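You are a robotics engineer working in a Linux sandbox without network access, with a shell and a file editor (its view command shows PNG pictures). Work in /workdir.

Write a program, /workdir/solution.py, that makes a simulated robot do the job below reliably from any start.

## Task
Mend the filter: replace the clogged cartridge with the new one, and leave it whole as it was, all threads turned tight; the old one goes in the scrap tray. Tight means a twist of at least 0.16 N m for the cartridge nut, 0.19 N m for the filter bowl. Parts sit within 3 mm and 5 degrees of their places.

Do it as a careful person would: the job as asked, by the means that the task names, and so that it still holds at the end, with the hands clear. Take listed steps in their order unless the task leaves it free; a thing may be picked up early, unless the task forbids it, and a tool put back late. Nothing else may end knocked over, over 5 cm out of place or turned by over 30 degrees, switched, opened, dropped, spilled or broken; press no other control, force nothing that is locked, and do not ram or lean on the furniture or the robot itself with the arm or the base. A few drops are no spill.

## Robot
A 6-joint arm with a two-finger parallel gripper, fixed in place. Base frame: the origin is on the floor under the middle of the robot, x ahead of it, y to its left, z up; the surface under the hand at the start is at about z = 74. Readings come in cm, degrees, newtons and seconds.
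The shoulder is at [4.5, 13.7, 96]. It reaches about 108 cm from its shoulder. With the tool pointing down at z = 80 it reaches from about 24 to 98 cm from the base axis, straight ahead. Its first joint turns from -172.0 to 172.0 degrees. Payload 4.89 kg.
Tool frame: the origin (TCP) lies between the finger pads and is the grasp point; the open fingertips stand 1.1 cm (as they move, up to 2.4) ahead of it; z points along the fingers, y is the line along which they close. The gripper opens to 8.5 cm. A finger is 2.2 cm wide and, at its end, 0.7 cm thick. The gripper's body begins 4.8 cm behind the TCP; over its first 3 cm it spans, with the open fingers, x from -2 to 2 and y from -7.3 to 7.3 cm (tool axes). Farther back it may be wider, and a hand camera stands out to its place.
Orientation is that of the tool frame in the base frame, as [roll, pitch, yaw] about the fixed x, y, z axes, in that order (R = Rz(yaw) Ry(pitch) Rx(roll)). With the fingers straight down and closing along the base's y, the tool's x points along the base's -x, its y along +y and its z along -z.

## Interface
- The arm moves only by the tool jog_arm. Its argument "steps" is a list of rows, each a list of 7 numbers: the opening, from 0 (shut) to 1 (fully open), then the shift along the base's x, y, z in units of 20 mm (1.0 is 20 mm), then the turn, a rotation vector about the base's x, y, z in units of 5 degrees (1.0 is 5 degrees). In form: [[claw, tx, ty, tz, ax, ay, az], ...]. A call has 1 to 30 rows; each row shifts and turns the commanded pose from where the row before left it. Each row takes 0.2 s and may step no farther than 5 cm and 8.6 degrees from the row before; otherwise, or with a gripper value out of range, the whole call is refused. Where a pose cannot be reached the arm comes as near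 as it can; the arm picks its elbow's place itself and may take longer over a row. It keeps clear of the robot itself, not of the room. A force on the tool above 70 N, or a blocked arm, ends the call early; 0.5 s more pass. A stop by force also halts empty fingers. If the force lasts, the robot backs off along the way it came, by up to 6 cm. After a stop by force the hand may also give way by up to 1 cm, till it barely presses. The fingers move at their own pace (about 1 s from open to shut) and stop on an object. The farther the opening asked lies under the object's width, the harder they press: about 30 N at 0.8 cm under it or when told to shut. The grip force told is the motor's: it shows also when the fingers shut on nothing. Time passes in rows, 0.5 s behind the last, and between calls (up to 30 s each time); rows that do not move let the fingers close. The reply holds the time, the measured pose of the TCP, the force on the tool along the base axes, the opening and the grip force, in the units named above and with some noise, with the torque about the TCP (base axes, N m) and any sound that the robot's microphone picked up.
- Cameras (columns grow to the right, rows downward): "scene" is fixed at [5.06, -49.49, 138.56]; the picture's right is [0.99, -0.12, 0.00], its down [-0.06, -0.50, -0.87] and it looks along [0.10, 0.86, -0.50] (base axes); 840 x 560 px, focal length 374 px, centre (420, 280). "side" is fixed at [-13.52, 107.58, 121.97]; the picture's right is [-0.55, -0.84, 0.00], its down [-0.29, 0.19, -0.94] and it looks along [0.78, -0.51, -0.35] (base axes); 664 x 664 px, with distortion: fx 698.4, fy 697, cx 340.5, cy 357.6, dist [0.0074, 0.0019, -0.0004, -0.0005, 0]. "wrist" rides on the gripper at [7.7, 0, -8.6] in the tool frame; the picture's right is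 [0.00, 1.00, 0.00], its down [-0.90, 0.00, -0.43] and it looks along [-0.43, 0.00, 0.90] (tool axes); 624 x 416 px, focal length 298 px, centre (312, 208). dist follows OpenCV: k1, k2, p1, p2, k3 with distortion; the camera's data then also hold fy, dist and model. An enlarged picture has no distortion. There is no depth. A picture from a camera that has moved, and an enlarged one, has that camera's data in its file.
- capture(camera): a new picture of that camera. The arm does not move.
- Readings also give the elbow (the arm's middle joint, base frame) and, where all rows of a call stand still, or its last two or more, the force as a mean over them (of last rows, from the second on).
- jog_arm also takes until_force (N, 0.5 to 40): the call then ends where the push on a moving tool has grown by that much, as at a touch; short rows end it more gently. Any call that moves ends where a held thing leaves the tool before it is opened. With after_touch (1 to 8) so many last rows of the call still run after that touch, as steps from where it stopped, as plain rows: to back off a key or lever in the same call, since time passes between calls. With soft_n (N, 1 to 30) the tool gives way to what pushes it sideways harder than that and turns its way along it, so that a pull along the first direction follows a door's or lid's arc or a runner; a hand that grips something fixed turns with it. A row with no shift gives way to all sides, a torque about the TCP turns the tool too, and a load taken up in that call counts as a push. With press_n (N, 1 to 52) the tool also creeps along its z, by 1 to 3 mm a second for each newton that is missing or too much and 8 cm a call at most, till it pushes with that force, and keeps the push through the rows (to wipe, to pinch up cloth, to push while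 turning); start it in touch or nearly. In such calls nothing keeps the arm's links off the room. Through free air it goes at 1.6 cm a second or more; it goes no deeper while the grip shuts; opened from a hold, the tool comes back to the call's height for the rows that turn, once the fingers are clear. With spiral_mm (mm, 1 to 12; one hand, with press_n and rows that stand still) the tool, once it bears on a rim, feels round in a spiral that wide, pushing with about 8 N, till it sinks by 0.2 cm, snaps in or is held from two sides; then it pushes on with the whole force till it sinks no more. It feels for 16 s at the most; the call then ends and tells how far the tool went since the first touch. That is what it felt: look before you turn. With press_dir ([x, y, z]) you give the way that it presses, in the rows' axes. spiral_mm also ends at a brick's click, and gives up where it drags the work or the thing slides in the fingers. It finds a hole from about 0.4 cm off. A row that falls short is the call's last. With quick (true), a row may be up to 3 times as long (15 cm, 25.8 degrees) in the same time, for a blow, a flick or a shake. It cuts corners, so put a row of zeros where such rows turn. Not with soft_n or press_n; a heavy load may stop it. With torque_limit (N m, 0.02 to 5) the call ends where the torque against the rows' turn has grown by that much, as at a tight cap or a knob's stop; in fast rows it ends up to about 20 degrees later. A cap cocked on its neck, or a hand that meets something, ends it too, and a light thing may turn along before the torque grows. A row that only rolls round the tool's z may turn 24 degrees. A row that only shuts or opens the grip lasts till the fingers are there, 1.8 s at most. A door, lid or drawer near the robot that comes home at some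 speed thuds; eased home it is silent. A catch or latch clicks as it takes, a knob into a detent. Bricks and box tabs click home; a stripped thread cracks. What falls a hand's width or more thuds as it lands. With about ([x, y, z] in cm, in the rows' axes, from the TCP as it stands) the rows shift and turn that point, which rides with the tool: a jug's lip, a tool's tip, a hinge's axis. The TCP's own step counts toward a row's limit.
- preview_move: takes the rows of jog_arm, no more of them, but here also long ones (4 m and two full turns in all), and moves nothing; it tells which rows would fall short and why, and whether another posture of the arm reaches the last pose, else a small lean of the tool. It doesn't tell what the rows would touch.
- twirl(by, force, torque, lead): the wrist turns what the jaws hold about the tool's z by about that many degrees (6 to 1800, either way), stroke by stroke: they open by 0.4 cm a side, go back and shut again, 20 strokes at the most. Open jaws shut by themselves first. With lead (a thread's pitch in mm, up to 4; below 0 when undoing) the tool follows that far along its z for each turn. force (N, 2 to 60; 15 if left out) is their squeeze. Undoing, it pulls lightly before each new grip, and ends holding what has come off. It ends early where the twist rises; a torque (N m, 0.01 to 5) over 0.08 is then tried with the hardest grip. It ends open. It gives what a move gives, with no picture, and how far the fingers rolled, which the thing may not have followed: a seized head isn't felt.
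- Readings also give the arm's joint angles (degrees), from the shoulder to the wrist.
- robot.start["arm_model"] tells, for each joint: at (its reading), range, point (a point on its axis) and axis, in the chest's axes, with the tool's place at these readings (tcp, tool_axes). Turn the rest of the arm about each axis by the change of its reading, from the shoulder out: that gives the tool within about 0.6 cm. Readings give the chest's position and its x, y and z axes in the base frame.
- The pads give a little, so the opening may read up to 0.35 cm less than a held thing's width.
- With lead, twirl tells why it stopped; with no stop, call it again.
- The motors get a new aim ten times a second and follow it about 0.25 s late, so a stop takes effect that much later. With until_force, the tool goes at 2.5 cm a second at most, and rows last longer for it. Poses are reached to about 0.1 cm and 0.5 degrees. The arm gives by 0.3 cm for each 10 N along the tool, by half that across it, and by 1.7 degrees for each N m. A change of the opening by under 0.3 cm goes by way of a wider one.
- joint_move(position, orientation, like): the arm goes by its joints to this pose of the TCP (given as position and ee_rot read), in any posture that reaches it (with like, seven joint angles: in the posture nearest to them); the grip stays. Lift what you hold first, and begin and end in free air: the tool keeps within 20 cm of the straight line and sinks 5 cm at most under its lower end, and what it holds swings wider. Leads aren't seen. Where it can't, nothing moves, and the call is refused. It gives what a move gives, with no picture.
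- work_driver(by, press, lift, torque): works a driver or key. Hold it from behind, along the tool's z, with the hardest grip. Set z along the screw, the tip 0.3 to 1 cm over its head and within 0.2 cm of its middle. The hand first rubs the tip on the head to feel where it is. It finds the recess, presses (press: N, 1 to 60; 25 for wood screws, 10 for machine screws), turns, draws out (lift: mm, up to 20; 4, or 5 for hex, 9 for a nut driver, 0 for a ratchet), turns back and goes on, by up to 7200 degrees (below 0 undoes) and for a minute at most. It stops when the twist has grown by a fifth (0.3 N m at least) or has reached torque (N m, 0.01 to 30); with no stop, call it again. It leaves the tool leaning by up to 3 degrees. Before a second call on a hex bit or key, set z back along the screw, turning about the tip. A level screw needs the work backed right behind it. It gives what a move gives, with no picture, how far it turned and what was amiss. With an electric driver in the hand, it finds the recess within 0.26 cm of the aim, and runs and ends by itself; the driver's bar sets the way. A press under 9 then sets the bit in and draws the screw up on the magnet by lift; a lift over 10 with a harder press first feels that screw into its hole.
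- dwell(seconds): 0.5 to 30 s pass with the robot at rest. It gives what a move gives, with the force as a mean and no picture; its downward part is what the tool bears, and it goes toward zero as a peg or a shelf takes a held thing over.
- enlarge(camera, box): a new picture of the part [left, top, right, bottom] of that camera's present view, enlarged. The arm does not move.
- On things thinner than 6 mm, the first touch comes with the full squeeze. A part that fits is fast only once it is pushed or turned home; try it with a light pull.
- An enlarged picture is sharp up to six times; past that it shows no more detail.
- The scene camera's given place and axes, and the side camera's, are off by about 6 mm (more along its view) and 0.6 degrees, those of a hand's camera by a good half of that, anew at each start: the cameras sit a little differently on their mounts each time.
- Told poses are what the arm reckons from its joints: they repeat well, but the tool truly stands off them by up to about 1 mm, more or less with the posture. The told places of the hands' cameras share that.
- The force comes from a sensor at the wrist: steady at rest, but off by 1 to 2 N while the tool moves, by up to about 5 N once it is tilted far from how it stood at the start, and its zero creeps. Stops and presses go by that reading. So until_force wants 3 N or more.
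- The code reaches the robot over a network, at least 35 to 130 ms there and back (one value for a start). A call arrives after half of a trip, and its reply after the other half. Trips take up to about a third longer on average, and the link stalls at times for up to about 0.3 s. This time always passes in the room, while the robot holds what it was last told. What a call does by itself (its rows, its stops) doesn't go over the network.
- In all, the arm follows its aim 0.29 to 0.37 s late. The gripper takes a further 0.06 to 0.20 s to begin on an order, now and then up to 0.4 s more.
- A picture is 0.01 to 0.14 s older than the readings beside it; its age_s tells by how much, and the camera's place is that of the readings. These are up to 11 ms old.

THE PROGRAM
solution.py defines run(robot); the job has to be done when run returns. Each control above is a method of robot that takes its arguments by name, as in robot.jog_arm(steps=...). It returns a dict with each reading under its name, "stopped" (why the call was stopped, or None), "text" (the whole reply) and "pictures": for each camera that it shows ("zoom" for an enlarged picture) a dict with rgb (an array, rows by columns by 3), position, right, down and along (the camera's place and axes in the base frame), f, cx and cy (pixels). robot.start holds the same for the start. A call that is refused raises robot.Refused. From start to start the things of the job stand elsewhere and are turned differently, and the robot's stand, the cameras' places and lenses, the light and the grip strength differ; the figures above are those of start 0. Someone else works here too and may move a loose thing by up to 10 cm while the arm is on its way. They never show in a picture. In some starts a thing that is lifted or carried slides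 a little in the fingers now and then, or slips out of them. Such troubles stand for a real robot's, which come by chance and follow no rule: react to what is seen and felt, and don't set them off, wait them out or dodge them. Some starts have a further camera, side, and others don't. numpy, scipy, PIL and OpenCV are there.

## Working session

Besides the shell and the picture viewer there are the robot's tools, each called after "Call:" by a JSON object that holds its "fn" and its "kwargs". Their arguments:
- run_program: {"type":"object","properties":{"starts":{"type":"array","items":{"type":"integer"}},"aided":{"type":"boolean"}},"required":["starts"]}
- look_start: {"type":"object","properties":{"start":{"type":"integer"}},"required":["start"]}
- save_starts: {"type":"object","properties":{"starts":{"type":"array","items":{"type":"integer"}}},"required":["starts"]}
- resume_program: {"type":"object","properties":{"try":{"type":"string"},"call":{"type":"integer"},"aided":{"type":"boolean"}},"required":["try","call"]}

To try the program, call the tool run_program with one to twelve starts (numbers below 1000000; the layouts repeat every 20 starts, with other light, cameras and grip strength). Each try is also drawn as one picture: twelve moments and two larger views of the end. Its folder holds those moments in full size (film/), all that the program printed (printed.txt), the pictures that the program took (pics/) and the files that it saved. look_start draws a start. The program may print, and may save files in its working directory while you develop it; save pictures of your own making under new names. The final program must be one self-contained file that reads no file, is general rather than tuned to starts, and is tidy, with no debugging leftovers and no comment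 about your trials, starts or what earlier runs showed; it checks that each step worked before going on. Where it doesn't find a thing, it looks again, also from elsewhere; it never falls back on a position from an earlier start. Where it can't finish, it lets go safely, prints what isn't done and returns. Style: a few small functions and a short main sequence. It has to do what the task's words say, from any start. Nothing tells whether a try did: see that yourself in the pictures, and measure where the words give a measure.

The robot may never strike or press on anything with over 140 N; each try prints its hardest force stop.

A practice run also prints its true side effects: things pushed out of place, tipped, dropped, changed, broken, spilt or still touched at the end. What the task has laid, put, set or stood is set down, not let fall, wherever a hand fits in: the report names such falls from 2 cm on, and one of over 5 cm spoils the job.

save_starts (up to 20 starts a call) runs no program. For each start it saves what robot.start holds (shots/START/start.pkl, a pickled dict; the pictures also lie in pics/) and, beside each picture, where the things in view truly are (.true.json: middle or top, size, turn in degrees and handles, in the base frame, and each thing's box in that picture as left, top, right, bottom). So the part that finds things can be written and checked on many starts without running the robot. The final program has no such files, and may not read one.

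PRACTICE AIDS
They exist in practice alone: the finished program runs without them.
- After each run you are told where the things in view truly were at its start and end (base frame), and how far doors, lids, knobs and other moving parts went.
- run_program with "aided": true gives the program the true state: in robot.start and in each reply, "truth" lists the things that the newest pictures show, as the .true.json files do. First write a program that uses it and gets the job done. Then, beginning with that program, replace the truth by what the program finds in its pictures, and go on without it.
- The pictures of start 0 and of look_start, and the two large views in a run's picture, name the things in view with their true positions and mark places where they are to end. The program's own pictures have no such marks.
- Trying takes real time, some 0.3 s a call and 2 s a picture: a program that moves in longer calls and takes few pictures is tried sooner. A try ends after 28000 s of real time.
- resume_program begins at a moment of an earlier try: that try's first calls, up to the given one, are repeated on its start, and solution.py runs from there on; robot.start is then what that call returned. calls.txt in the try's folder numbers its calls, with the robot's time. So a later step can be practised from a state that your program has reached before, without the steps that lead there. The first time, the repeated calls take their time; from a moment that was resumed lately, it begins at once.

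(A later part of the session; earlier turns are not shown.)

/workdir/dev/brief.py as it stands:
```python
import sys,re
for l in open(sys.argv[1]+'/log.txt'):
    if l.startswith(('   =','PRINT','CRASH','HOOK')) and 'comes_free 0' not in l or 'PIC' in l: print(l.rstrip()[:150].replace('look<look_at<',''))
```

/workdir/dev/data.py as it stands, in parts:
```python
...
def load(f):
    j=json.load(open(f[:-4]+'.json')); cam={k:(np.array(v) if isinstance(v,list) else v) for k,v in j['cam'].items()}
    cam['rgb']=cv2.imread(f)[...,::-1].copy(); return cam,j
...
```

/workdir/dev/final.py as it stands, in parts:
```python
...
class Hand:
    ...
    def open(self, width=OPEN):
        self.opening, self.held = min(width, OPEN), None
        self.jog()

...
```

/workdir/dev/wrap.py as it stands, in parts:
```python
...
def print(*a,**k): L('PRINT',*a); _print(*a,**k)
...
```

```bash
cd /workdir; for s in 202 203 206 208 211; do echo "== $s"; python dev/brief.py runs/024_start$s | tail -n +9 | grep -v "PIC" | awk '/PRINT/ || /find_part/ {print}' | sed 's/   = find_part//' | tr '\n' ';' | cut -c1-1800; echo; done; grep -n "filterbowl" runs/024_start208/log.txt | sed -n '/put_on/,$p' | head -30 | cut -c1-330
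```

```text
== 202
 [0.47, [90.18, 33.5], [0.0, 0.0, 1.0]] cpu2.1; [0.24, [86.16, 60.76], [0.87, 0.5, 0.0]] cpu2.5; [0.64, [89.82, 33.46], [0.0, 0.0, 1.0]] cpu2.2; [0.89, [59.08, 33.32], [0.0, 0.0, 1.0]] cpu0.5; [0.75, [53.33, 45.05], [0.0, 0.0, 1.0]] cpu0.3; [0.64, [89.39, 33.76], [0.0, 0.0, 1.0]] cpu2.4; [0.94, [89.25, 33.64], [0.0, 0.0, 1.0]] cpu0.5; [0.95, [89.29, 33.84], [0.0, 0.0, 1.0]] cpu0.3; [0.78, [53.02, 45.06], [0.0, 0.0, 1.0]] cpu0.8; [0.84, [53.09, 45.14], [0.0, 0.0, 1.0]] cpu0.3; [0.77, [53.0, 45.21], [0.0, 0.0, 1.0]] cpu0.3; [0.87, [59.11, 33.17], [0.0, 0.0, 1.0]] cpu0.9; [0.94, [59.16, 33.2], [0.0, 0.0, 1.0]] cpu0.4; [0.97, [55.18, 28.98], [0.0, 0.0, 1.0]] cpu0.4;PRINT filter bowl: it is not where it was; [0.91, [55.72, 28.98], [0.0, 0.0, 1.0]] cpu2.4; [0.97, [55.49, 29.13], [0.0, 0.0, 1.0]] cpu0.4; [0.98, [55.44, 29.09], [0.0, 0.0, 1.0]] cpu0.4;

== 203
 [0.55, [69.15, 25.0], [0.0, 0.0, 1.0]] cpu1.6; [0.24, [78.41, 60.06], [-0.5, 0.87, 0.0]] cpu2.1; [0.42, [69.97, 24.44], [0.0, 0.0, 1.0]] cpu2.0; [0.24, [69.2, 24.72], [0.0, 0.0, 1.0]] cpu1.2; [0.27, [78.62, 60.8], [-0.5, 0.87, 0.0]] cpu1.4; [0.27, [78.01, 59.64], [-0.5, 0.87, 0.0]] cpu1.4; [0.23, [76.38, 65.67], [-0.5, 0.87, 0.0]] cpu2.2; [0.72, [54.64, 37.54], [0.0, 0.0, 1.0]] cpu0.4; [0.87, [49.64, 50.53], [0.0, 0.0, 1.0]] cpu0.3; [0.92, [69.69, 24.26], [0.0, 0.0, 1.0]] cpu0.9; [0.98, [69.47, 24.26], [0.0, 0.0, 1.0]] cpu0.5; [0.85, [69.37, 24.14], [0.0, 0.0, 1.0]] cpu0.3; [0.76, [49.64, 50.47], [0.0, 0.0, 1.0]] cpu0.9; [0.88, [49.6, 50.3], [0.0, 0.0, 1.0]] cpu0.3; [0.93, [49.55, 50.11], [0.0, 0.0, 1.0]] cpu0.3; [0.77, [54.93, 37.27], [0.0, 0.0, 1.0]] cpu1.1; [0.82, [55.07, 37.11], [0.0, 0.0, 1.0]] cpu0.4; [0.77, [55.12, 37.18], [0.0, 0.0, 1.0]] cpu0.4;

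== 206
 [0.57, [78.56, 31.4], [0.0, 0.0, 1.0]] cpu1.4; [0.25, [87.97, 67.76], [0.71, -0.71, -0.0]] cpu1.7; [0.37, [78.3, 30.93], [0.0, 0.0, 1.0]] cpu1.5; [0.36, [89.13, 66.93], [0.0, 0.0, 1.0]] cpu1.2; [0.57, [78.55, 31.47], [0.0, 0.0, 1.0]] cpu1.3; [0.24, [74.89, 56.23], [0.97, -0.26, -0.0]] cpu1.2; [0.51, [78.2, 30.95], [0.0, 0.0, 1.0]] cpu1.5; [0.82, [59.66, 39.85], [0.0, 0.0, 1.0]] cpu0.4; [0.75, [53.85, 53.02], [0.0, 0.0, 1.0]] cpu0.3; [0.87, [78.17, 31.27], [0.0, 0.0, 1.0]] cpu0.8; [0.94, [78.21, 31.3], [0.0, 0.0, 1.0]] cpu0.4; [0.95, [78.09, 31.28], [0.0, 0.0, 1.0]] cpu0.3; [0.74, [53.72, 52.82], [0.0, 0.0, 1.0]] cpu1.0; [0.87, [53.8, 52.77], [0.0, 0.0, 1.0]] cpu0.4; [0.95, [53.68, 52.61], [0.0, 0.0, 1.0]] cpu0.3; [0.83, [59.46, 39.89], [0.0, 0.0, 1.0]] cpu0.9; [0.86, [59.61, 39.78], [0.0, 0.0, 1.0]] cpu0.5; [0.82, [59.8, 39.89], [0.0, 0.0, 1.0]] cpu0.4;

== 208
 [0.86, [50.44, 42.69], [0.0, 0.0, 1.0]] cpu2.0; [0.94, [53.09, 25.15], [0.0, 0.0, 1.0]] cpu0.4; [0.77, [43.56, 33.48], [0.0, 0.0, 1.0]] cpu0.3; [0.78, [50.39, 42.37], [0.0, 0.0, 1.0]] cpu1.6; [0.97, [50.38, 42.51], [0.0, 0.0, 1.0]] cpu0.4; [0.94, [50.48, 42.52], [0.0, 0.0, 1.0]] cpu0.4; [0.67, [43.28, 33.33], [0.0, 0.0, 1.0]] cpu0.8; [0.72, [43.37, 33.48], [0.0, 0.0, 1.0]] cpu0.4; [0.92, [43.26, 33.53], [0.0, 0.0, 1.0]] cpu0.3; [0.94, [52.84, 24.81], [0.0, 0.0, 1.0]] cpu1.3; [0.94, [53.11, 24.9], [0.0, 0.0, 1.0]] cpu0.4; [0.86, [53.15, 24.91], [0.0, 0.0, 1.0]] cpu0.4;PRINT filter bowl: it did not go on; [0.96, [53.17, 25.05], [0.0, 0.0, 1.0]] cpu2.5; [1.0, [53.02, 25.2], [0.0, 0.0, 1.0]] cpu0.4; [0.54, [50.02, 20.74], [0.0, 0.0, 1.0]] cpu0.2;PRINT filter bowl: it is not where it was; [0.77, [48.87, 20.8], [0.0, 0.0, 1.0]] cpu4.1; [0.89, [49.14, 20.47], [0.0, 0.0, 1.0]] cpu0.4; [0.93, [49.1, 20.39], [0.0,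 0.0, 1.0]] cpu0.4;

== 211
 [0.91, [54.5, 49.11], [0.0, 0.0, 1.0]] cpu1.9; [0.9, [60.51, 38.64], [0.0, 0.0, 1.0]] cpu0.4; [0.78, [46.6, 59.26], [0.0, 0.0, 1.0]] cpu0.3; [0.91, [54.7, 48.98], [0.0, 0.0, 1.0]] cpu0.9; [0.99, [54.7, 49.08], [0.0, 0.0, 1.0]] cpu0.5; [0.97, [54.65, 49.13], [0.0, 0.0, 1.0]] cpu0.4; [0.76, [46.38, 59.08], [0.0, 0.0, 1.0]] cpu0.8; [0.84, [46.49, 59.12], [0.0, 0.0, 1.0]] cpu0.3; [0.97, [46.55, 59.23], [0.0, 0.0, 1.0]] cpu0.4;PRINT cartridge nut: it slipped out of the fingers; [0.71, [46.55, 59.33], [0.0, 0.0, 1.0]] cpu1.8; [0.79, [46.54, 59.34], [0.0, 0.0, 1.0]] cpu0.3; [0.31, [50.26, 54.63], [-0.71, 0.71, 0.0]] cpu0.3;PRINT cartridge nut: it is not where it was; [0.71, [49.96, 53.99], [0.0, 0.0, 1.0]] cpu2.5; [0.79, [50.06, 54.09], [0.0, 0.0, 1.0]] cpu0.3; [0.91, [50.04, 54.05], [0.0, 0.0, 1.0]] cpu0.3; [0.92, [60.32, 38.43], [0.0, 0.0, 1.0]] cpu0.8; [0.94, [60.48, 38.47], [0.0, 0.0, 1.0]] cpu0.4; [0.89, [60.57, 38.48], [0.0, 0.0, 1.0]] cpu0.3;

323:287 filterbowl travel<put_on<mount t582.6 p[53.14, 24.85, 93.85] r[-179.9, -0.1, 155.0] F[0.5, -0.1, -1.9] Tz0.01 w5.41 g34
324:288 filterbowl travel<put_on<mount t588.5 p[62.9, 34.6, 93.82] r[179.9, 0.1, -11.2] F[0.5, -0.4, -0.9] Tz0.03 w5.41 g34
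325:289 filterbowl settle<put_on<mount t589.5 p[62.88, 34.61, 93.83] r[179.9, 0.0, -11.1] F[0.6, -0.5, -0.9] Tz0.02 w5.41 g34
326:290 filterbowl settle<put_on<mount t590.5 p[62.98, 34.67, 93.8] r[179.9, 0.0, -11.1] F[0.7, -0.5, -1.3] Tz0.02 w5.41 g34
327:291 filterbowl settle<put_on<mount t591.4 p[62.98, 34.67, 93.8] r[179.9, 0.0, -11.1] F[0.5, -0.4, -1.4] Tz0.02 w5.41 g34
328:292 filterbowl settle<put_on<mount t592.4 p[62.83, 34.69, 93.79] r[179.9, 0.0, -11.1] F[0.4, -0.2, -1.2] Tz0.02 w5.41 g34
329:293 filterbowl lower<put_on<mount t599.2 p[62.93, 34.68, 86.48] r[179.9, 0.0, -11.1] F[0.9, -0.2, 0.2] Tz0.02 w5.41 g34 stopped in row 30: the force on the tool changed by as much as was asked; the commanded pose now lies on the r
330:294 filterbowl put_on<mount t616.6 p[62.93, 34.67, 86.41] r[-179.4, -0.3, -11.3] F[1.91, 0.58, 4.61] Tz0.05 w5.44 g34 the tool went since the first touch: [-0.03, 0.0, -0.07]
331:295 filterbowl travel<set_down<mount t618.4 p[63.08, 34.89, 93.47] r[179.9, 0.4, -11.3] F[0.6, 0.1, -0.5] Tz0.0 w5.44 g34
332:296 filterbowl travel<set_down<mount t622.7 p[53.05, 24.99, 93.47] r[179.6, 0.3, -154.9] F[0.8, 0.5, -1.4] Tz0.01 w5.44 g34
333:297 filterbowl lower<set_down<mount t628.2 p[53.06, 24.98, 82.45] r[179.6, 0.3, -154.9] F[0.5, 0.1, 0.5] Tz0.05 w5.44 g34 stopped in row 23: the force on the tool changed by as much as was asked; the commanded pose now lies on the r
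334:298 filterbowl open<set_down<mount t629.5 p[53.06, 24.98, 82.45] r[179.6, 0.3, -154.9] F[0.59, 0.17, -0.17] Tz0.03 w7.84 g0
335:299 filterbowl travel<set_down<mount t631.3 p[53.05, 24.99, 89.92] r[179.6, 0.3, -154.9] F[0.3, 0.1, -1.1] Tz0.0 w7.84 g0
336:300 filterbowl travel<set_down<mount t632.2 p[53.06, 25.0, 89.92] r[179.6, 0.3, -154.9] F[0.26, 0.19, -0.9] Tz0.01 w7.84 g0
338:301 filterbowl travel<overlook<search t635.4 p[53.06, 25.02, 106.0] r[179.9, 0.4, -65.1] F[0.7, 0.5, -1.0] Tz0.0 w7.84 g0
339:302 filterbowl open<look<search t636.6 p[53.06, 25.02, 105.99] r[179.9, 0.4, -64.8] F[0.63, 0.35, -1.22] Tz-0.01 w8.51 g0
340:303 filterbowl look<search<locate PIC
342:304 filterbowl travel<pick_up<fetch t641.4 p[53.39, 25.24, 89.89] r[179.5, 0.4, -44.6] F[0.3, 0.3, -0.4] Tz0.03 w8.51 g0
343:305 filterbowl look<see_below<pick_up PIC
345:306 filterbowl lower<pick_up<fetch t644.4 p[53.33, 25.18, 85.78] r[179.5, 0.4, -44.7] F[0.5, 0.5, -0.7] Tz0.01 w8.51 g0
346:307 filterbowl look<see_below<pick_up PIC
349:308 filterbowl travel<overlook<search t646.1 p[53.4, 25.2, 89.89] r[179.5, 0.4, -44.7] F[1.0, 0.0, -0.9] Tz0.0 w8.51 g0
350:309 filterbowl travel<overlook<search t651.9 p[53.36, 25.2, 105.93] r[179.5, 0.4, 115.1] F[0.7, -0.1, -1.0] Tz0.0 w8.51 g0
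351:310 filterbowl look<search<locate PIC
353:311 filterbowl travel<pick_up<fetch t662.8 p[49.2, 21.06, 89.69] r[179.9, 0.5, -6.8] F[0.6, 0.2, -0.9] Tz0.02 w8.51 g0
354:312 filterbowl look<see_below<pick_up PIC
356:313 filterbowl lower<pick_up<fetch t666.0 p[49.21, 21.04, 85.66] r[179.9, 0.5, -6.9] F[0.5, 0.3, -0.7] Tz0.01 w8.51 g0
357:314 filterbowl look<see_below<pick_up PIC
359:315 filterbowl pick_up<fetch<mount t667.4 p[49.44, 20.62, 85.64] r[179.9, 0.5, -6.9] F[0.1, -0.1, -0.6] Tz0.01 w8.51 g0
360:316 filterbowl open<grip_crosswise<pick_up t669.3 p[49.44, 20.62, 85.64] r[179.9, 0.5, -6.9] F[0.29, 0.12, -0.7] Tz0.01 w7.87 g0
```

Call:
{"fn": "run_program", "kwargs": {"starts": [212,213,214,215,216,217,218,219,220,221,222,223]}}

```text
start 212: the program ran to its end; ended at 710 s after 333 calls; force stops 0; side effects: none; picture: runs/025_start212/film.png
truly, at the start (base frame, cm): new cartridge middle [55.5, 34.4, 76.7], turned -179.0 degrees; cartridge nut middle [70.0, 34.7, 83.8], turned -45.0 degrees; filter bowl middle [70.0, 34.7, 81.8], turned -45.0 degrees; clogged cartridge middle [70.0, 34.7, 80.1], turned -45.0 degrees; scrap top [59.4, 55.2, 74.4], turned -42.0 degrees
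truly, at the end (base frame, cm): new cartridge middle [69.9, 34.7, 80.1], turned 4.0 degrees; cartridge nut middle [70.0, 34.7, 83.8], turned 49.0 degrees; filter bowl middle [70.0, 34.7, 81.8], turned -166.0 degrees; clogged cartridge middle [59.6, 55.4, 77.1], turned -20.0 degrees; scrap top [59.4, 55.2, 74.4], turned -42.0 degrees; scrap tray middle [59.4, 55.2, 75.7], turned -42.0 degrees

start 213: the program ran to its end; ended at 698 s after 339 calls; force stops 0; side effects: none; picture: runs/025_start213/film.png
truly, at the start (base frame, cm): new cartridge middle [62.2, 56.2, 76.7], turned -36.0 degrees; cartridge nut middle [55.9, 48.8, 83.8], turned -45.0 degrees; filter bowl middle [55.9, 48.8, 81.8], turned -45.0 degrees; clogged cartridge middle [55.9, 48.8, 80.1], turned -45.0 degrees; scrap top [45.3, 69.3, 74.4], turned -42.0 degrees
truly, at the end (base frame, cm): new cartridge middle [55.8, 48.8, 80.1], turned -134.0 degrees; cartridge nut middle [55.9, 48.8, 83.8], turned 48.0 degrees; filter bowl middle [55.9, 48.8, 81.8], turned -167.0 degrees; clogged cartridge middle [45.4, 69.6, 77.1], turned -21.0 degrees; scrap top [45.3, 69.3, 74.4], turned -42.0 degrees; scrap tray middle [45.3, 69.3, 75.7], turned -42.0 degrees

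start 214: the program ran to its end; ended at 726 s after 356 calls; force stops 0; side effects: none; picture: runs/025_start214/film.png
truly, at the start (base frame, cm): new cartridge middle [82.9, 26.2, 76.7], turned -5.0 degrees; cartridge nut middle [70.0, 41.7, 83.8], turned -45.0 degrees; filter bowl middle [70.0, 41.7, 81.8], turned -45.0 degrees; clogged cartridge middle [70.0, 41.7, 80.1], turned -45.0 degrees; scrap top [59.4, 62.2, 74.4], turned -42.0 degrees
truly, at the end (base frame, cm): new cartridge middle [70.0, 41.7, 80.1], turned -162.0 degrees; cartridge nut middle [70.0, 41.7, 83.8], turned 50.0 degrees; filter bowl middle [70.0, 41.7, 81.8], turned 115.0 degrees; clogged cartridge middle [59.7, 62.5, 77.1], turned -22.0 degrees; scrap top [59.4, 62.2, 74.4], turned -42.0 degrees; scrap tray middle [59.4, 62.2, 75.7], turned -42.0 degrees
filter bowl: it is not where it was

start 215: the program ran to its end; ended at 747 s after 344 calls; force stops 0; side effects: none; picture: runs/025_start215/film.png
truly, at the start (base frame, cm): new cartridge middle [66.0, 26.4, 76.7], turned 81.0 degrees; cartridge nut middle [55.9, 48.8, 83.8], turned -45.0 degrees; filter bowl middle [55.9, 48.8, 81.8], turned -45.0 degrees; clogged cartridge middle [55.9, 48.8, 80.1], turned -45.0 degrees; scrap top [45.3, 69.3, 74.4], turned -42.0 degrees
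truly, at the end (base frame, cm): new cartridge middle [55.9, 48.8, 80.1], turned -101.0 degrees; cartridge nut middle [55.9, 48.8, 83.8], turned 36.0 degrees; filter bowl middle [55.9, 48.8, 81.8], turned -172.0 degrees; clogged cartridge middle [45.4, 69.5, 77.1], turned -21.0 degrees; scrap top [45.3, 69.3, 74.4], turned -42.0 degrees; scrap tray middle [45.3, 69.3, 75.7], turned -42.0 degrees

start 216: the program ran to its end; ended at 710 s after 345 calls; force stops 0; side effects: none; picture: runs/025_start216/film.png
truly, at the start (base frame, cm): new cartridge middle [55.8, 30.2, 76.7], turned -74.0 degrees; cartridge nut middle [55.8, 41.7, 83.8], turned -45.0 degrees; filter bowl middle [55.8, 41.7, 81.8], turned -45.0 degrees; clogged cartridge middle [55.8, 41.7, 80.1], turned -45.0 degrees; scrap top [45.2, 62.2, 74.4], turned -42.0 degrees
truly, at the end (base frame, cm): new cartridge middle [55.8, 41.7, 80.1], turned 73.0 degrees; cartridge nut middle [55.8, 41.7, 83.8], turned 47.0 degrees; filter bowl middle [55.8, 41.7, 81.8], turned -168.0 degrees; clogged cartridge middle [45.3, 62.7, 77.1], turned -19.0 degrees; scrap top [45.2, 62.2, 74.4], turned -42.0 degrees; scrap tray middle [45.2, 62.2, 75.7], turned -42.0 degrees

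start 217: the program ran to its end; ended at 741 s after 342 calls; force stops 0; side effects: none; picture: runs/025_start217/film.png
truly, at the start (base frame, cm): new cartridge middle [53.9, 35.6, 76.7], turned 38.0 degrees; cartridge nut middle [66.5, 45.3, 83.8], turned -45.0 degrees; filter bowl middle [66.5, 45.3, 81.8], turned -45.0 degrees; clogged cartridge middle [66.5, 45.3, 80.1], turned -45.0 degrees; scrap top [55.9, 65.8, 74.4], turned -42.0 degrees; scrap tray middle [55.9, 65.8, 75.7], turned -42.0 degrees
truly, at the end (base frame, cm): new cartridge middle [66.5, 45.3, 80.1], turned -78.0 degrees; cartridge nut middle [66.5, 45.3, 83.8], turned 47.0 degrees; filter bowl middle [66.5, 45.3, 81.8], turned -159.0 degrees; clogged cartridge middle [56.2, 66.1, 77.1], turned -23.0 degrees; scrap top [55.9, 65.8, 74.4], turned -42.0 degrees; scrap tray middle [55.9, 65.8, 75.7], turned -42.0 degrees
new cartridge: it is not where it was

start 218: the program ran to its end; ended at 737 s after 343 calls; force stops 0; side effects: none; picture: runs/025_start218/film.png
truly, at the start (base frame, cm): new cartridge middle [71.1, 23.9, 76.7], turned -98.0 degrees; cartridge nut middle [59.4, 45.3, 83.8], turned -45.0 degrees; filter bowl middle [59.4, 45.3, 81.8], turned -45.0 degrees; clogged cartridge middle [59.4, 45.3, 80.1], turned -45.0 degrees; scrap top [48.8, 65.8, 74.4], turned -42.0 degrees
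truly, at the end (base frame, cm): new cartridge middle [59.4, 45.2, 80.1], turned 111.0 degrees; cartridge nut middle [59.4, 45.3, 83.8], turned 53.0 degrees; filter bowl middle [59.4, 45.3, 81.8], turned -166.0 degrees; clogged cartridge middle [49.1, 66.2, 77.1], turned -21.0 degrees; scrap top [48.8, 65.8, 74.4], turned -42.0 degrees; scrap tray middle [48.8, 65.8, 75.7], turned -42.0 degrees

start 219: the program ran to its end; ended at 1260 s after 560 calls; force stops 0; side effects: none; picture: runs/025_start219/film.png
truly, at the start (base frame, cm): new cartridge middle [73.1, 40.4, 76.7], turned 40.0 degrees; cartridge nut middle [66.5, 52.3, 83.8], turned -45.0 degrees; filter bowl middle [66.5, 52.3, 81.8], turned -45.0 degrees; clogged cartridge middle [66.5, 52.3, 80.1], turned -45.0 degrees; scrap top [55.9, 72.8, 74.4], turned -42.0 degrees
truly, at the end (base frame, cm): 
cartridge nut: it slipped out of the fingers
cartridge nut: the hand was stopped on its way
cartridge nut: the fingers did not close on it
cartridge nut: it did not go on
cartridge nut: it did not go on
cartridge nut: it did not go on
cartridge nut: it did not go on
cartridge nut: it did not go on
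cartridge nut: it did not go on
cartridge nut: it did not go on
cartridge nut: it did not go on
cartridge nut: it did not go on
cartridge nut: it did not go on
Stopped: the cartridge nut does not go to its place. Not done: mount the cartridge nut, mount the filter bowl

start 220: the program ran to its end; ended at 702 s after 338 calls; force stops 0; side effects: none; picture: runs/025_start220/film.png
truly, at the start (base frame, cm): new cartridge middle [59.7, 44.3, 76.7], turned 164.0 degrees; cartridge nut middle [62.9, 55.9, 83.8], turned -45.0 degrees; filter bowl middle [62.9, 55.9, 81.8], turned -45.0 degrees; clogged cartridge middle [62.9, 55.9, 80.1], turned -45.0 degrees; scrap top [52.3, 76.4, 74.4], turned -42.0 degrees
truly, at the end (base frame, cm): new cartridge middle [63.0, 55.9, 80.1], turned -105.0 degrees; cartridge nut middle [62.9, 55.9, 83.8], turned 45.0 degrees; filter bowl middle [62.9, 55.9, 81.8], turned -177.0 degrees; clogged cartridge middle [52.5, 76.5, 77.1], turned -20.0 degrees; scrap top [52.3, 76.4, 74.4], turned -42.0 degrees; scrap tray middle [52.3, 76.4, 75.7], turned -42.0 degrees
new cartridge: it is not where it was

start 221: the program ran to its end; ended at 708 s after 331 calls; force stops 0; side effects: none; picture: runs/025_start221/film.png
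truly, at the start (base frame, cm): new cartridge middle [79.4, 37.8, 76.7], turned 1.0 degrees; cartridge nut middle [62.9, 41.7, 83.8], turned -45.0 degrees; filter bowl middle [62.9, 41.7, 81.8], turned -45.0 degrees; clogged cartridge middle [62.9, 41.7, 80.1], turned -45.0 degrees; scrap top [52.3, 62.2, 74.4], turned -42.0 degrees
truly, at the end (base frame, cm): new cartridge middle [62.9, 41.7, 80.1], turned -161.0 degrees; cartridge nut middle [62.9, 41.7, 83.8], turned 51.0 degrees; filter bowl middle [62.9, 41.7, 81.8], turned -165.0 degrees; clogged cartridge middle [52.5, 62.5, 77.1], turned -20.0 degrees; scrap top [52.3, 62.2, 74.4], turned -42.0 degrees; scrap tray middle [52.3, 62.2, 75.7], turned -42.0 degrees

start 222: the program ran to its end; ended at 754 s after 347 calls; force stops 0; side effects: none; picture: runs/025_start222/film.png
truly, at the start (base frame, cm): new cartridge middle [89.3, 33.8, 76.7], turned 28.0 degrees; cartridge nut middle [70.0, 41.7, 83.8], turned -45.0 degrees; filter bowl middle [70.0, 41.7, 81.8], turned -45.0 degrees; clogged cartridge middle [70.0, 41.7, 80.1], turned -45.0 degrees; scrap top [59.4, 62.2, 74.4], turned -42.0 degrees
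truly, at the end (base frame, cm): new cartridge middle [70.0, 41.8, 80.1], turned -132.0 degrees; cartridge nut middle [70.0, 41.7, 83.8], turned 44.0 degrees; filter bowl middle [70.0, 41.7, 81.8], turned -165.0 degrees; clogged cartridge middle [59.7, 62.6, 77.1], turned -22.0 degrees; scrap top [59.4, 62.2, 74.4], turned -42.0 degrees; scrap tray middle [59.4, 62.2, 75.7], turned -42.0 degrees

start 223: the program ran to its end; ended at 678 s after 332 calls; force stops 0; side effects: none; picture: runs/025_start223/film.png
truly, at the start (base frame, cm): new cartridge middle [69.4, 24.3, 76.7], turned -125.0 degrees; cartridge nut middle [66.5, 45.3, 83.8], turned -45.0 degrees; filter bowl middle [66.5, 45.3, 81.8], turned -45.0 degrees; clogged cartridge middle [66.5, 45.3, 80.1], turned -45.0 degrees; scrap top [55.9, 65.8, 74.4], turned -42.0 degrees
truly, at the end (base frame, cm): new cartridge middle [66.5, 45.2, 80.1], turned 74.0 degrees; cartridge nut middle [66.5, 45.3, 83.8], turned 39.0 degrees; filter bowl middle [66.5, 45.3, 81.8], turned -162.0 degrees; clogged cartridge middle [56.1, 66.1, 77.1], turned -22.0 degrees; scrap top [55.9, 65.8, 74.4], turned -42.0 degrees; scrap tray middle [55.9, 65.8, 75.7], turned -42.0 degrees
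```

```bash
cd /workdir; grep -n "slipped" runs/025_start219/log.txt; awk '/slipped/{f=1} f' runs/025_start219/log.txt | head -75 | cut -c1-260; grep -B14 "slipped" runs/025_start219/log.txt | cut -c1-300
```

```text
168:PRINT cartridge nut: it slipped out of the fingers
PRINT cartridge nut: it slipped out of the fingers
148 cnut travel<overlook<search t283.6 p[49.96, 50.69, 90.47] r[-179.8, 0.0, -131.2] F[-0.3, 1.8, -0.6] Tz0.0 w0.0 g24 stopped in row 3: the held thing left the tool; the commanded pose is now the measured one
149 cnut travel<overlook<search t287.2 p[49.89, 50.82, 90.41] r[-179.8, 0.2, -132.4] F[-0.61, 0.15, 0.76] Tz0.02 w0.0 g25
PRINT cartridge nut: the hand was stopped on its way
150 cnut travel<overlook<search t290.5 p[52.28, 41.2, 106.03] r[179.6, 0.0, 128.7] F[-0.2, 0.5, 0.2] Tz-0.01 w0.0 g25
151 cnut open<look<search t292.7 p[52.29, 41.2, 106.02] r[179.7, 0.0, 128.4] F[-0.01, 0.8, 0.38] Tz0.02 w8.52 g0
152 cnut look<search<free_spot PIC
   = find_spot [1.0, [46.04, 41.06], None] cpu0.0
153 cnut travel<overlook<search t294.6 p[49.8, 51.08, 106.04] r[-180.0, -0.2, 136.0] F[-0.6, 0.7, 0.5] Tz0.01 w8.52 g0
154 cnut look<search<locate PIC
   = find_part [0.71, [33.63, 39.42], [0.0, 0.0, 1.0]] cpu1.7
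155 cnut travel<pick_up<fetch t303.1 p[34.34, 39.7, 90.45] r[179.7, 0.0, 11.6] F[-0.4, 0.2, 1.1] Tz0.0 w8.52 g0
156 cnut travel<pick_up<fetch t304.1 p[33.74, 39.35, 89.93] r[179.7, 0.0, 19.4] F[-0.5, 0.7, 1.0] Tz0.03 w8.52 g0
157 cnut look<see_below<pick_up PIC
   = find_part [0.76, [33.61, 39.13], [0.0, 0.0, 1.0]] cpu0.3
158 cnut lower<pick_up<fetch t309.9 p[33.74, 39.36, 78.89] r[179.7, 0.0, 19.3] F[-1.0, 0.8, 0.8] Tz0.01 w8.52 g0
159 cnut look<see_below<pick_up PIC
   = find_part [0.78, [33.69, 39.21], [0.0, 0.0, 1.0]] cpu0.4
160 cnut pick_up<fetch<park t311.3 p[33.79, 39.08, 78.87] r[179.7, 0.0, 19.3] F[-1.0, 0.8, 0.6] Tz0.01 w8.52 g0
161 cnut open<grip_crosswise<pick_up t312.9 p[33.8, 39.08, 78.88] r[179.7, 0.0, 19.3] F[-0.68, 0.81, 0.61] Tz0.01 w4.92 g0
162 cnut lower<grip_crosswise<pick_up t314.6 p[33.78, 39.1, 76.65] r[179.7, 0.0, 19.3] F[-0.4, 0.3, 0.2] Tz0.02 w4.92 g0
163 cnut open<take<grip_crosswise t316.2 p[33.78, 39.1, 76.65] r[179.7, 0.0, 19.3] F[-0.15, 0.46, 0.53] Tz0.01 w2.48 g36
164 cnut open<grip_crosswise<pick_up t317.6 p[33.78, 39.1, 76.65] r[179.7, 0.0, 19.3] F[-0.25, 0.52, 0.42] Tz0.01 w4.44 g0
165 cnut grip_crosswise<pick_up<fetch t319.1 p[33.77, 39.1, 76.64] r[179.8, 0.0, -70.5] F[-1.1, 0.7, 0.3] Tz0.02 w4.49 g0
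166 cnut open<take<grip_crosswise t320.7 p[33.77, 39.1, 76.65] r[179.8, 0.0, -70.5] F[-0.84, 0.55, 0.26] Tz0.02 w2.48 g36
167 cnut open<pick_up<fetch t322.0 p[33.77, 39.1, 76.64] r[179.8, 0.0, -70.5] F[-0.76, 0.63, 0.18] Tz0.02 w4.44 g0
168 cnut top_is_at<pick_up<fetch t323.2 p[33.75, 39.1, 80.67] r[179.8, 0.0, -70.5] F[-0.9, 1.0, 0.2] Tz-0.03 w4.44 g0
169 cnut open<top_is_at<pick_up t324.5 p[33.75, 39.1, 80.68] r[179.8, 0.0, -70.5] F[-0.58, 0.98, 0.2] Tz-0.01 w1.84 g0
170 cnut lower<top_is_at<pick_up t329.3 p[33.79, 39.12, 77.79] r[179.9, 0.0, -70.5] F[-1.2, -0.1, 3.5] Tz0.02 w1.84 g0
171 cnut top_is_at<pick_up<fetch t330.3 p[33.81, 39.14, 79.17] r[179.8, 0.0, -70.5] F[-0.1, 0.4, -0.1] Tz0.0 w1.84 g0
   = top_is_at 0.0 cpu0.0
172 cnut travel<overlook<search t332.6 p[33.77, 39.1, 89.87] r[179.8, 0.0, -70.5] F[0.0, 0.2, 0.7] Tz-0.01 w1.84 g0
173 cnut travel<overlook<search t337.6 p[52.22, 41.2, 106.06] r[179.9, 0.1, 128.3] F[-1.1, 0.4, 0.1] Tz0.0 w1.84 g0
174 cnut open<look<search t339.5 p[52.21, 41.2, 106.07] r[179.9, 0.1, 128.2] F[-0.71, 0.49, 0.4] Tz0.02 w8.52 g0
175 cnut look<search<free_spot PIC
   = find_spot [1.02, [68.79, 23.21], None] cpu0.0
176 cnut travel<grip_fallen<tip t343.0 p[33.68, 39.15, 89.99] r[-179.9, 0.1, -130.5] F[-0.2, 0.6, 0.9] Tz-0.01 w8.52 g0
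177 cnut open<grip_fallen<tip t344.6 p[33.67, 39.15, 89.99] r[-179.9, 0.1, -130.5] F[-0.22, 0.66, 0.5] Tz-0.01 w4.51 g0
178 cnut lower<grip_fallen<tip t350.8 p[33.67, 39.13, 76.73] r[-179.9, 0.1, -130.5] F[-0.8, 0.3, 1.3] Tz0.01 w4.51 g0
179 cnut open<take<grip_fallen t352.3 p[33.67, 39.13, 76.73] r[-179.9, 0.1, -130.5] F[-0.67, 0.2, 1.02] Tz0.01 w2.48 g36
180 cnut travel<tip<pick_up t354.9 p[33.62, 39.11, 90.2] r[-179.9, 0.1, -130.5] F[-0.5, 0.3, 0.0] Tz0.01 w2.48 g36
181 cnut travel<tip<pick_up t358.9 p[68.72, 23.14, 90.26] r[-179.9, 0.0, -161.3] F[-0.2, 0.4, 0.2] Tz0.03 w2.48 g36
182 cnut lower<tip<pick_up t365.0 p[68.75, 23.14, 77.03] r[-179.9, 0.1, -161.3] F[-0.7, 0.9, 0.6] Tz0.02 w2.48 g36
183 cnut open<tip<pick_up t366.9 p[68.76, 23.13, 77.02] r[179.7, -0.2, -161.3] F[-0.39, 0.35, 0.67] Tz0.02 w2.95 g0
184 cnut tip<pick_up<fetch t369.6 p[70.79, 23.85, 77.45] r[179.9, -49.8, -161.2] F[-0.6, -1.3, 2.3] Tz-0.07 w2.95 g0
185 cnut lower<tip<pick_up t370.6 p[70.81, 23.85, 76.97] r[179.9, -49.9, -161.2] F[-0.4, -0.2, 1.7] Tz0.05 w2.95 g0
186 cnut open<take<tip t371.9 p[70.81, 23.85, 76.96] r[179.9, -49.9, -161.2] F[-0.35, -0.65, 2.15] Tz-0.08 w0.0 g29
187 cnut open<take<tip t373.7 p[70.81, 23.85, 76.96] r[179.9, -49.9, -161.2] F[-0.23, -0.94, 2.11] Tz-0.03 w4.92 g0
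PRINT cartridge nut: the fingers did not close on it
188 cnut travel<overlook<search t376.2 p[70.81, 23.85, 90.1] r[179.8, -0.3, -161.3] F[-1.6, 1.0, 0.2] Tz0.01 w4.92 g0
189 cnut travel<overlook<search t380.2 p[34.96, 27.48, 106.28] r[180.0, 0.0, -141.6] F[-0.7, 0.4, -0.3] Tz0.01 w4.92 g0
190 cnut open<look<search t381.8 p[34.97, 27.49, 106.28] r[180.0, 0.0, -141.6] F[-0.29, 0.35, 0.05] Tz0.0 w8.52 g0
191 cnut look<search<free_spot PIC
   = find_spot [0.99, [46.38, 42.78], None] cpu0.0
192 cnut travel<overlook<search t384.1 p[47.98, 16.08, 106.29] r[179.7, -0.3, -161.4] F[-0.3, 0.8, 0.5] Tz0.0 w8.52 g0
193 cnut look<search<locate PIC
   = find_part [0.72, [67.7, 22.44], [0.87, 0.5, 0.0]] cpu1.1
194 cnut travel<pick_up<fetch t388.3 p[67.73, 22.42, 90.07] r[179.8, -0.1, 128.3] F[-0.9, 1.1, 1.1] Tz0.01 w8.52 g0
195 cnut look<see_below<pick_up PIC
   = find_part [0.79, [68.04, 22.81], [0.0, 0.0, 1.0]] cpu0.3
196 cnut lower<pick_up<fetch t394.0 p[67.73, 22.34, 79.07] r[179.8, -0.1, 128.3] F[-0.2, 0.5, 0.3] Tz0.05 w8.52 g0
197 cnut look<see_below<pick_up PIC
   = find_part [0.54, [67.91, 22.88], [0.0, 0.0, 1.0]] cpu0.3
198 cnut pick_up<fetch<park t395.4 p[67.96, 22.81, 79.07] r[179.8, -0.1, 128.3] F[-0.5, 0.5, 0.3] Tz0.01 w8.52 g0
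199 cnut open<grip_crosswise<pick_up t396.8 p[67.96, 22.81, 79.07] r[179.8, -0.1, 128.3] F[-0.31, 0.6, 0.41] Tz0.01 w4.92 g0
200 cnut lower<grip_crosswise<pick_up t398.6 p[68.0, 22.81, 76.8] r[179.8, -0.1, 128.3] F[-0.1, 0.6, 0.3] Tz0.03 w4.92 g0
201 cnut open<take<grip_crosswise t400.1 p[68.0, 22.81, 76.79] r[179.8, -0.1, 128.3] F[-0.26, 0.65, 0.35] Tz0.04 w2.4 g36
202 cnut open<grip_crosswise<pick_up t401.5 p[68.0, 22.81, 76.8] r[179.8, -0.1, 128.3] F[-0.32, 0.52, 0.17] Tz0.04 w4.44 g0
203 cnut grip_crosswise<pick_up<fetch t403.0 p[68.0, 22.8, 76.79] r[179.9, 0.0, 38.4] F[-0.2, 0.9, 0.8] Tz0.01 w4.44 g0
204 cnut open<take<grip_crosswise t404.6 p[68.0, 22.8, 76.8] r[179.9, 0.0, 38.4] F[-0.12, 1.0, 0.84] Tz0.01 w2.4 g36
205 cnut open<pick_up<fetch t405.9 p[68.0, 22.8, 76.8] r[179.9, 0.0, 38.4] F[-0.03, 1.01, 0.55] Tz0.0 w4.44 g0
206 cnut top_is_at<pick_up<fetch t407.1 p[67.93, 22.79, 80.67] r[179.9, -0.1, 38.4] F[-0.8, 0.6, 0.1] Tz0.0 w4.44 g0
207 cnut open<top_is_at<pick_up t408.5 p[67.92, 22.79, 80.69] r[179.9, -0.1, 38.4] F[-0.57, 0.73, -0.22] Tz-0.01 w1.92 g0
208 cnut lower<top_is_at<pick_up t413.0 p[67.95, 22.8, 78.06] r[179.9, -0.1, 38.4] F[-0.4, 0.7, -0.4] Tz0.03 w1.92 g0
209 cnut top_is_at<pick_up<fetch t414.0 p[67.95, 22.78, 79.56] r[179.9, -0.1, 38.4] F[0.0, 0.8, -0.2] Tz-0.01 w1.92 g0
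136 cnut comes_free<take_off<fetch t259.6 p[66.45, 52.42, 85.93] r[179.8, 0.0, 11.2] F[4.2, 0.4, -6.1] Tz0.01 w2.48 g36
137 cnut comes_free<take_off<fetch t260.6 p[66.45, 52.42, 85.93] r[179.8, -0.1, 11.2] F[2.2, -1.2, 2.8] Tz0.01 w2.48 g36
   = comes_free 0.0 cpu0.0
138 cnut open<grip_mounted<take_off t261.9 p[66.34, 52.5, 85.85] r[179.8, -0.1, 11.2] F[0.62, 0.13, 1.58] Tz0.03 w4.04 g0
139 cnut grip_mounted<take_off<fetch t262.9 p[66.34, 52.5, 85.85] r[179.8, -0.1, 11.2] F[0.24, 0.43, 1.13] Tz0.03 w4.04 g0
140 cnut grip_mounted<take_off<fetch t266.4 p[66.39, 52.47, 85.87] r[-179.9, 0.0, 51.1] F[-0.2, 0.6, 0.6] Tz0.03 w4.04 g0
141 cnut lower<grip_mounted<take_off t267.4 p[66.38, 52.47, 85.87] r[-179.9, 0.0, 51.2] F[0.2, 0.0, 0.8] Tz0.01 w4.04 g0
142 cnut open<take<grip_mounted t268.9 p[66.42, 52.44, 85.88] r[-180.0, 0.0, 51.1] F[0.67, -0.45, 0.68] Tz0.01 w2.48 g36
143 cnut stroke<take_off<fetch t270.9 p[66.42, 52.44, 85.89] r[-179.9, 0.0, 51.2] F[-0.3, -0.3, -2.1] Tz0.01 w2.48 g36
144 cnut stroke<take_off<fetch t274.8 p[66.39, 52.44, 86.11] r[-180.0, 0.0, 10.7] F[-0.2, 0.2, 0.1] Tz0.01 w2.48 g36
145 cnut comes_free<take_off<fetch t275.8 p[66.36, 52.42, 86.52] r[-180.0, 0.0, 10.8] F[-0.1, 0.7, 0.3] Tz0.0 w2.48 g36
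   = comes_free 1.0 cpu0.0
146 cnut travel<set_down<park t278.1 p[66.39, 52.45, 89.96] r[-180.0, 0.0, 10.8] F[-0.3, 0.8, 0.7] Tz0.02 w2.48 g36
147 cnut travel<set_down<park t282.6 p[49.84, 51.15, 89.99] r[179.7, 0.0, -134.8] F[0.2, 0.6, 0.7] Tz0.01 w1.24 g1 heard: thud
PRINT cartridge nut: it slipped out of the fingers
```

View /workdir/runs/025_start219/film.png

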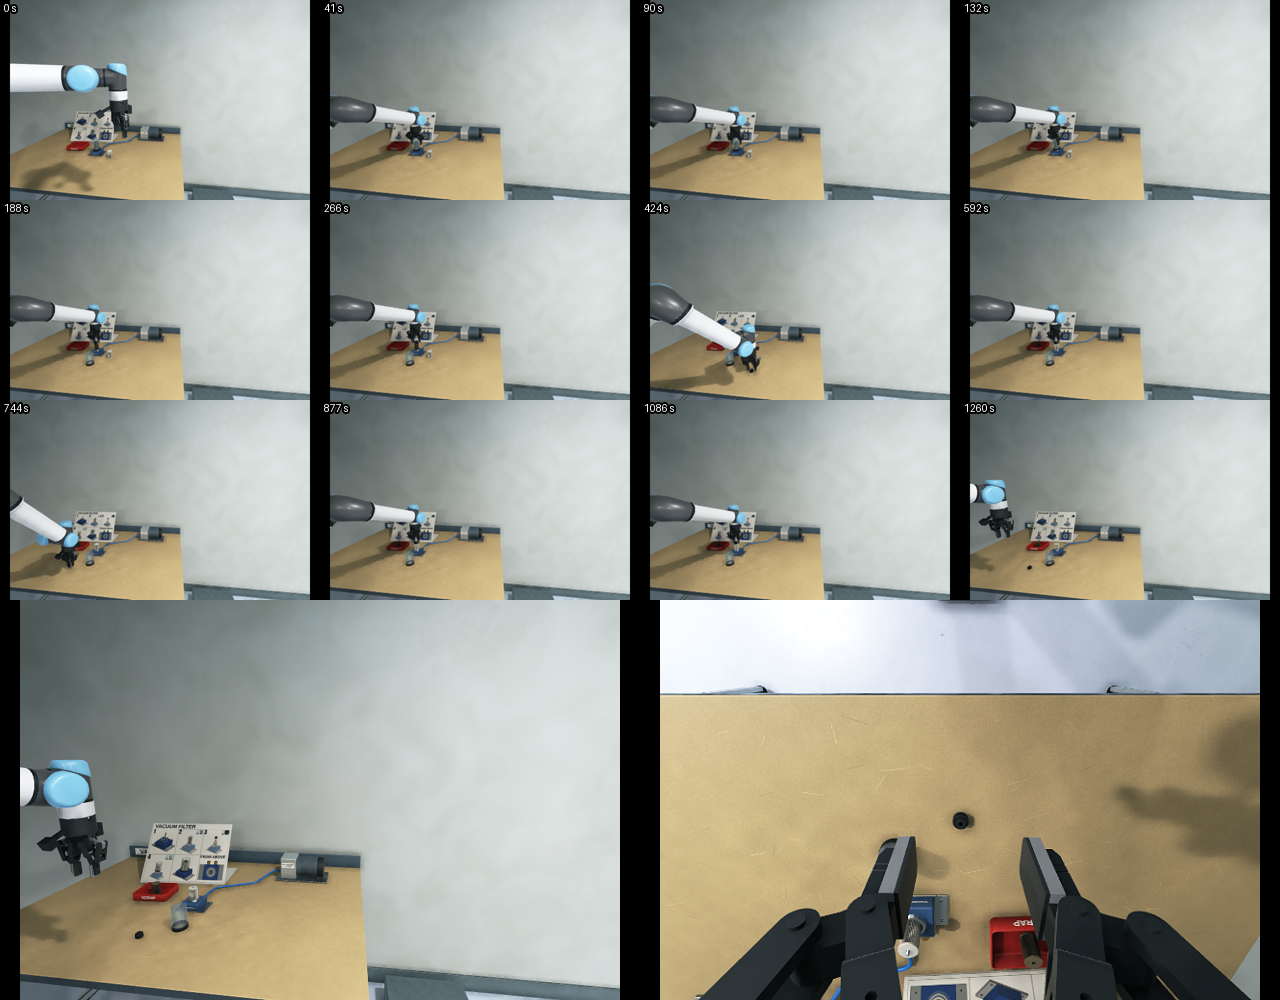

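```bash
cd /workdir; grep -E "^(170|182|208) " runs/025_start219/log.txt | cut -c1-330; awk '$1>=210 && $1<=222' runs/025_start219/log.txt | grep -v "   =" | cut -c1-200;  grep "put_on" runs/025_start219/log.txt | head -16 | cut -c1-230; cd runs/025_start219; python - <<'EOF'
import cv2,glob,numpy as np
fs=sorted(glob.glob('v_*see_below_cnut.png'))[:8]
print(fs)
ims=[]
import json
for f in fs:
    im=cv2.imread(f); j=json.load(open(f[:-3]+'json')); c=j['cam']
    p=np.array(j['position']); p[2]=75
    l=(p-c['position'])@np.array([c['right'],c['down'],c['along']]).T
    px=np.array([c['cx'],c['cy']])+c['f']*l[:2]/l[2]
    r=int(c['f']*3.2/l[2])
    ims.append(cv2.resize(cv2.getRectSubPix(im,(2*r,2*r),tuple(map(float,px))),(300,300),interpolation=cv2.INTER_CUBIC))
cv2.imwrite('../../m.png',np.vstack([np.hstack(ims[:4]),np.hstack(ims[4:8])]))
EOF
```

```text
170 cnut lower<top_is_at<pick_up t329.3 p[33.79, 39.12, 77.79] r[179.9, 0.0, -70.5] F[-1.2, -0.1, 3.5] Tz0.02 w1.84 g0
182 cnut lower<tip<pick_up t365.0 p[68.75, 23.14, 77.03] r[-179.9, 0.1, -161.3] F[-0.7, 0.9, 0.6] Tz0.02 w2.48 g36
208 cnut lower<top_is_at<pick_up t413.0 p[67.95, 22.8, 78.06] r[179.9, -0.1, 38.4] F[-0.4, 0.7, -0.4] Tz0.03 w1.92 g0
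210 cnut pick_up<fetch<park t415.7 p[67.96, 22.78, 79.58] r[179.8, -0.1, 128.2] F[-0.5, 0.9, -0.2] Tz-0.03 w1.92 g0
211 cnut open<grip_crosswise<pick_up t417.2 p[67.96, 22.78, 79.58] r[179.8, -0.1, 128.3] F[-0.69, 1.0, -0.17] Tz-0.02 w4.84 g0
212 cnut lower<grip_crosswise<pick_up t419.2 p[67.95, 22.79, 76.93] r[179.8, -0.1, 128.3] F[-0.5, 0.5, 0.5] Tz0.04 w4.84 g0
213 cnut open<take<grip_crosswise t420.8 p[67.95, 22.79, 76.93] r[179.8, -0.1, 128.3] F[-0.65, 0.52, 0.44] Tz0.04 w2.4 g36
214 cnut open<grip_crosswise<pick_up t422.1 p[67.95, 22.79, 76.93] r[179.8, -0.1, 128.3] F[-0.65, 0.44, 0.47] Tz0.05 w4.44 g0
215 cnut grip_crosswise<pick_up<fetch t423.7 p[67.95, 22.78, 76.93] r[179.9, 0.0, 38.3] F[-0.6, 1.0, 0.3] Tz0.0 w4.44 g0
216 cnut open<take<grip_crosswise t425.2 p[67.96, 22.78, 76.93] r[179.8, 0.0, 38.3] F[-0.44, 0.62, 0.08] Tz0.0 w2.4 g36
217 cnut travel<set_down<park t427.8 p[67.95, 22.79, 90.37] r[179.8, 0.0, 38.3] F[-0.4, 0.5, 0.0] Tz0.0 w2.4 g36
218 cnut travel<set_down<park t433.4 p[46.34, 42.73, 90.36] r[179.9, 0.0, -137.5] F[-0.7, 0.7, 0.2] Tz0.02 w2.4 g36
219 cnut lower<set_down<park t438.7 p[46.38, 42.76, 78.92] r[179.9, 0.0, -137.6] F[-1.1, 0.8, -0.1] Tz0.02 w2.4 g36
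220 cnut lower<set_down<park t443.3 p[46.35, 42.72, 76.9] r[179.9, 0.0, -137.6] F[-0.5, 0.9, 0.8] Tz0.02 w2.4 g36 stopped in row 20: the force on the tool changed by as much as was asked; the commande
221 cnut open<set_down<park t444.7 p[46.35, 42.72, 76.9] r[179.9, 0.0, -137.6] F[-0.62, 0.97, 0.48] Tz0.02 w4.84 g0
222 cnut travel<set_down<park t447.2 p[46.33, 42.72, 89.85] r[179.9, 0.0, -137.6] F[-0.3, 0.3, 0.0] Tz0.0 w4.84 g0
260 newc travel<put_on<mount t517.1 p[73.05, 40.66, 92.26] r[179.8, -0.2, 159.1] F[-0.7, 1.2, -0.6] Tz0.02 w3.4 g36
261 newc travel<put_on<mount t522.9 p[66.56, 52.39, 92.24] r[-180.0, 0.1, -1.7] F[-0.4, -0.3, 0.3] Tz0.02 w3.4 g36
262 newc settle<put_on<mount t523.9 p[66.41, 52.38, 92.18] r[179.8, -0.1, -1.6] F[-0.7, 0.6, -0.4] Tz0.01 w3.4 g36
263 newc lower<put_on<mount t530.6 p[66.41, 52.37, 84.72] r[179.8, -0.1, -1.6] F[-0.7, 0.3, -0.1] Tz0.01 w3.4 g36
264 newc lower<put_on<mount t533.9 p[66.46, 52.4, 82.11] r[179.8, -0.1, -1.6] F[-0.6, 0.2, 0.6] Tz0.02 w3.4 g36 stopped in row 14: the force on the tool changed by as much as was asked; the commanded pose now lies on the r
285 cnut travel<put_on<mount t573.0 p[46.2, 42.67, 90.07] r[179.8, -0.3, 173.0] F[-1.1, 0.5, -0.1] Tz0.0 w2.48 g36
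286 cnut travel<put_on<mount t578.6 p[66.4, 52.3, 90.1] r[179.8, 0.0, -1.9] F[-0.9, 0.4, 0.0] Tz0.01 w2.48 g36
287 cnut settle<put_on<mount t579.6 p[66.39, 52.3, 90.1] r[179.8, 0.0, -1.4] F[-0.8, 0.6, 0.2] Tz0.0 w2.48 g36
288 cnut settle<put_on<mount t580.5 p[66.39, 52.44, 89.98] r[179.8, 0.0, -1.4] F[-0.7, 0.4, -0.1] Tz-0.01 w2.48 g36
289 cnut lower<put_on<mount t585.4 p[66.43, 52.45, 85.48] r[179.9, -0.1, -1.4] F[-0.6, 1.1, 0.3] Tz0.02 w2.48 g36 stopped in row 21: the force on the tool changed by as much as was asked; the commanded pose now lies on the r
290 cnut stroke<put_on<mount t586.3 p[66.42, 52.44, 85.48] r[179.8, 0.0, -1.4] F[-0.9, 0.9, -0.1] Tz0.02 w2.48 g36
291 cnut stroke<put_on<mount t592.3 p[66.36, 52.41, 85.48] r[180.0, -0.2, 51.5] F[-0.4, 1.2, 4.0] Tz0.04 w2.48 g36
292 cnut comes_free<put_on<mount t593.2 p[66.35, 52.44, 85.85] r[180.0, -0.2, 51.6] F[-0.4, 0.1, 0.3] Tz0.01 w2.48 g36
314 cnut travel<put_on<mount t642.4 p[46.62, 42.99, 90.08] r[179.9, -0.2, -136.9] F[0.0, 1.1, -0.7] Tz0.0 w2.48 g36
315 cnut travel<put_on<mount t646.5 p[66.45, 52.48, 90.09] r[179.6, -0.1, -1.6] F[-0.9, 0.6, 0.2] Tz0.0 w2.48 g35
316 cnut settle<put_on<mount t647.5 p[66.39, 52.4, 90.03] r[179.6, -0.2, -1.7] F[-0.8, 0.2, 0.5] Tz0.03 w2.48 g36
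['v_157_see_below_cnut.png', 'v_159_see_below_cnut.png', 'v_195_see_below_cnut.png', 'v_197_see_below_cnut.png', 'v_275_see_below_cnut.png', 'v_277_see_below_cnut.png', 'v_304_see_below_cnut.png', 'v_306_see_below_cnut.png']
```

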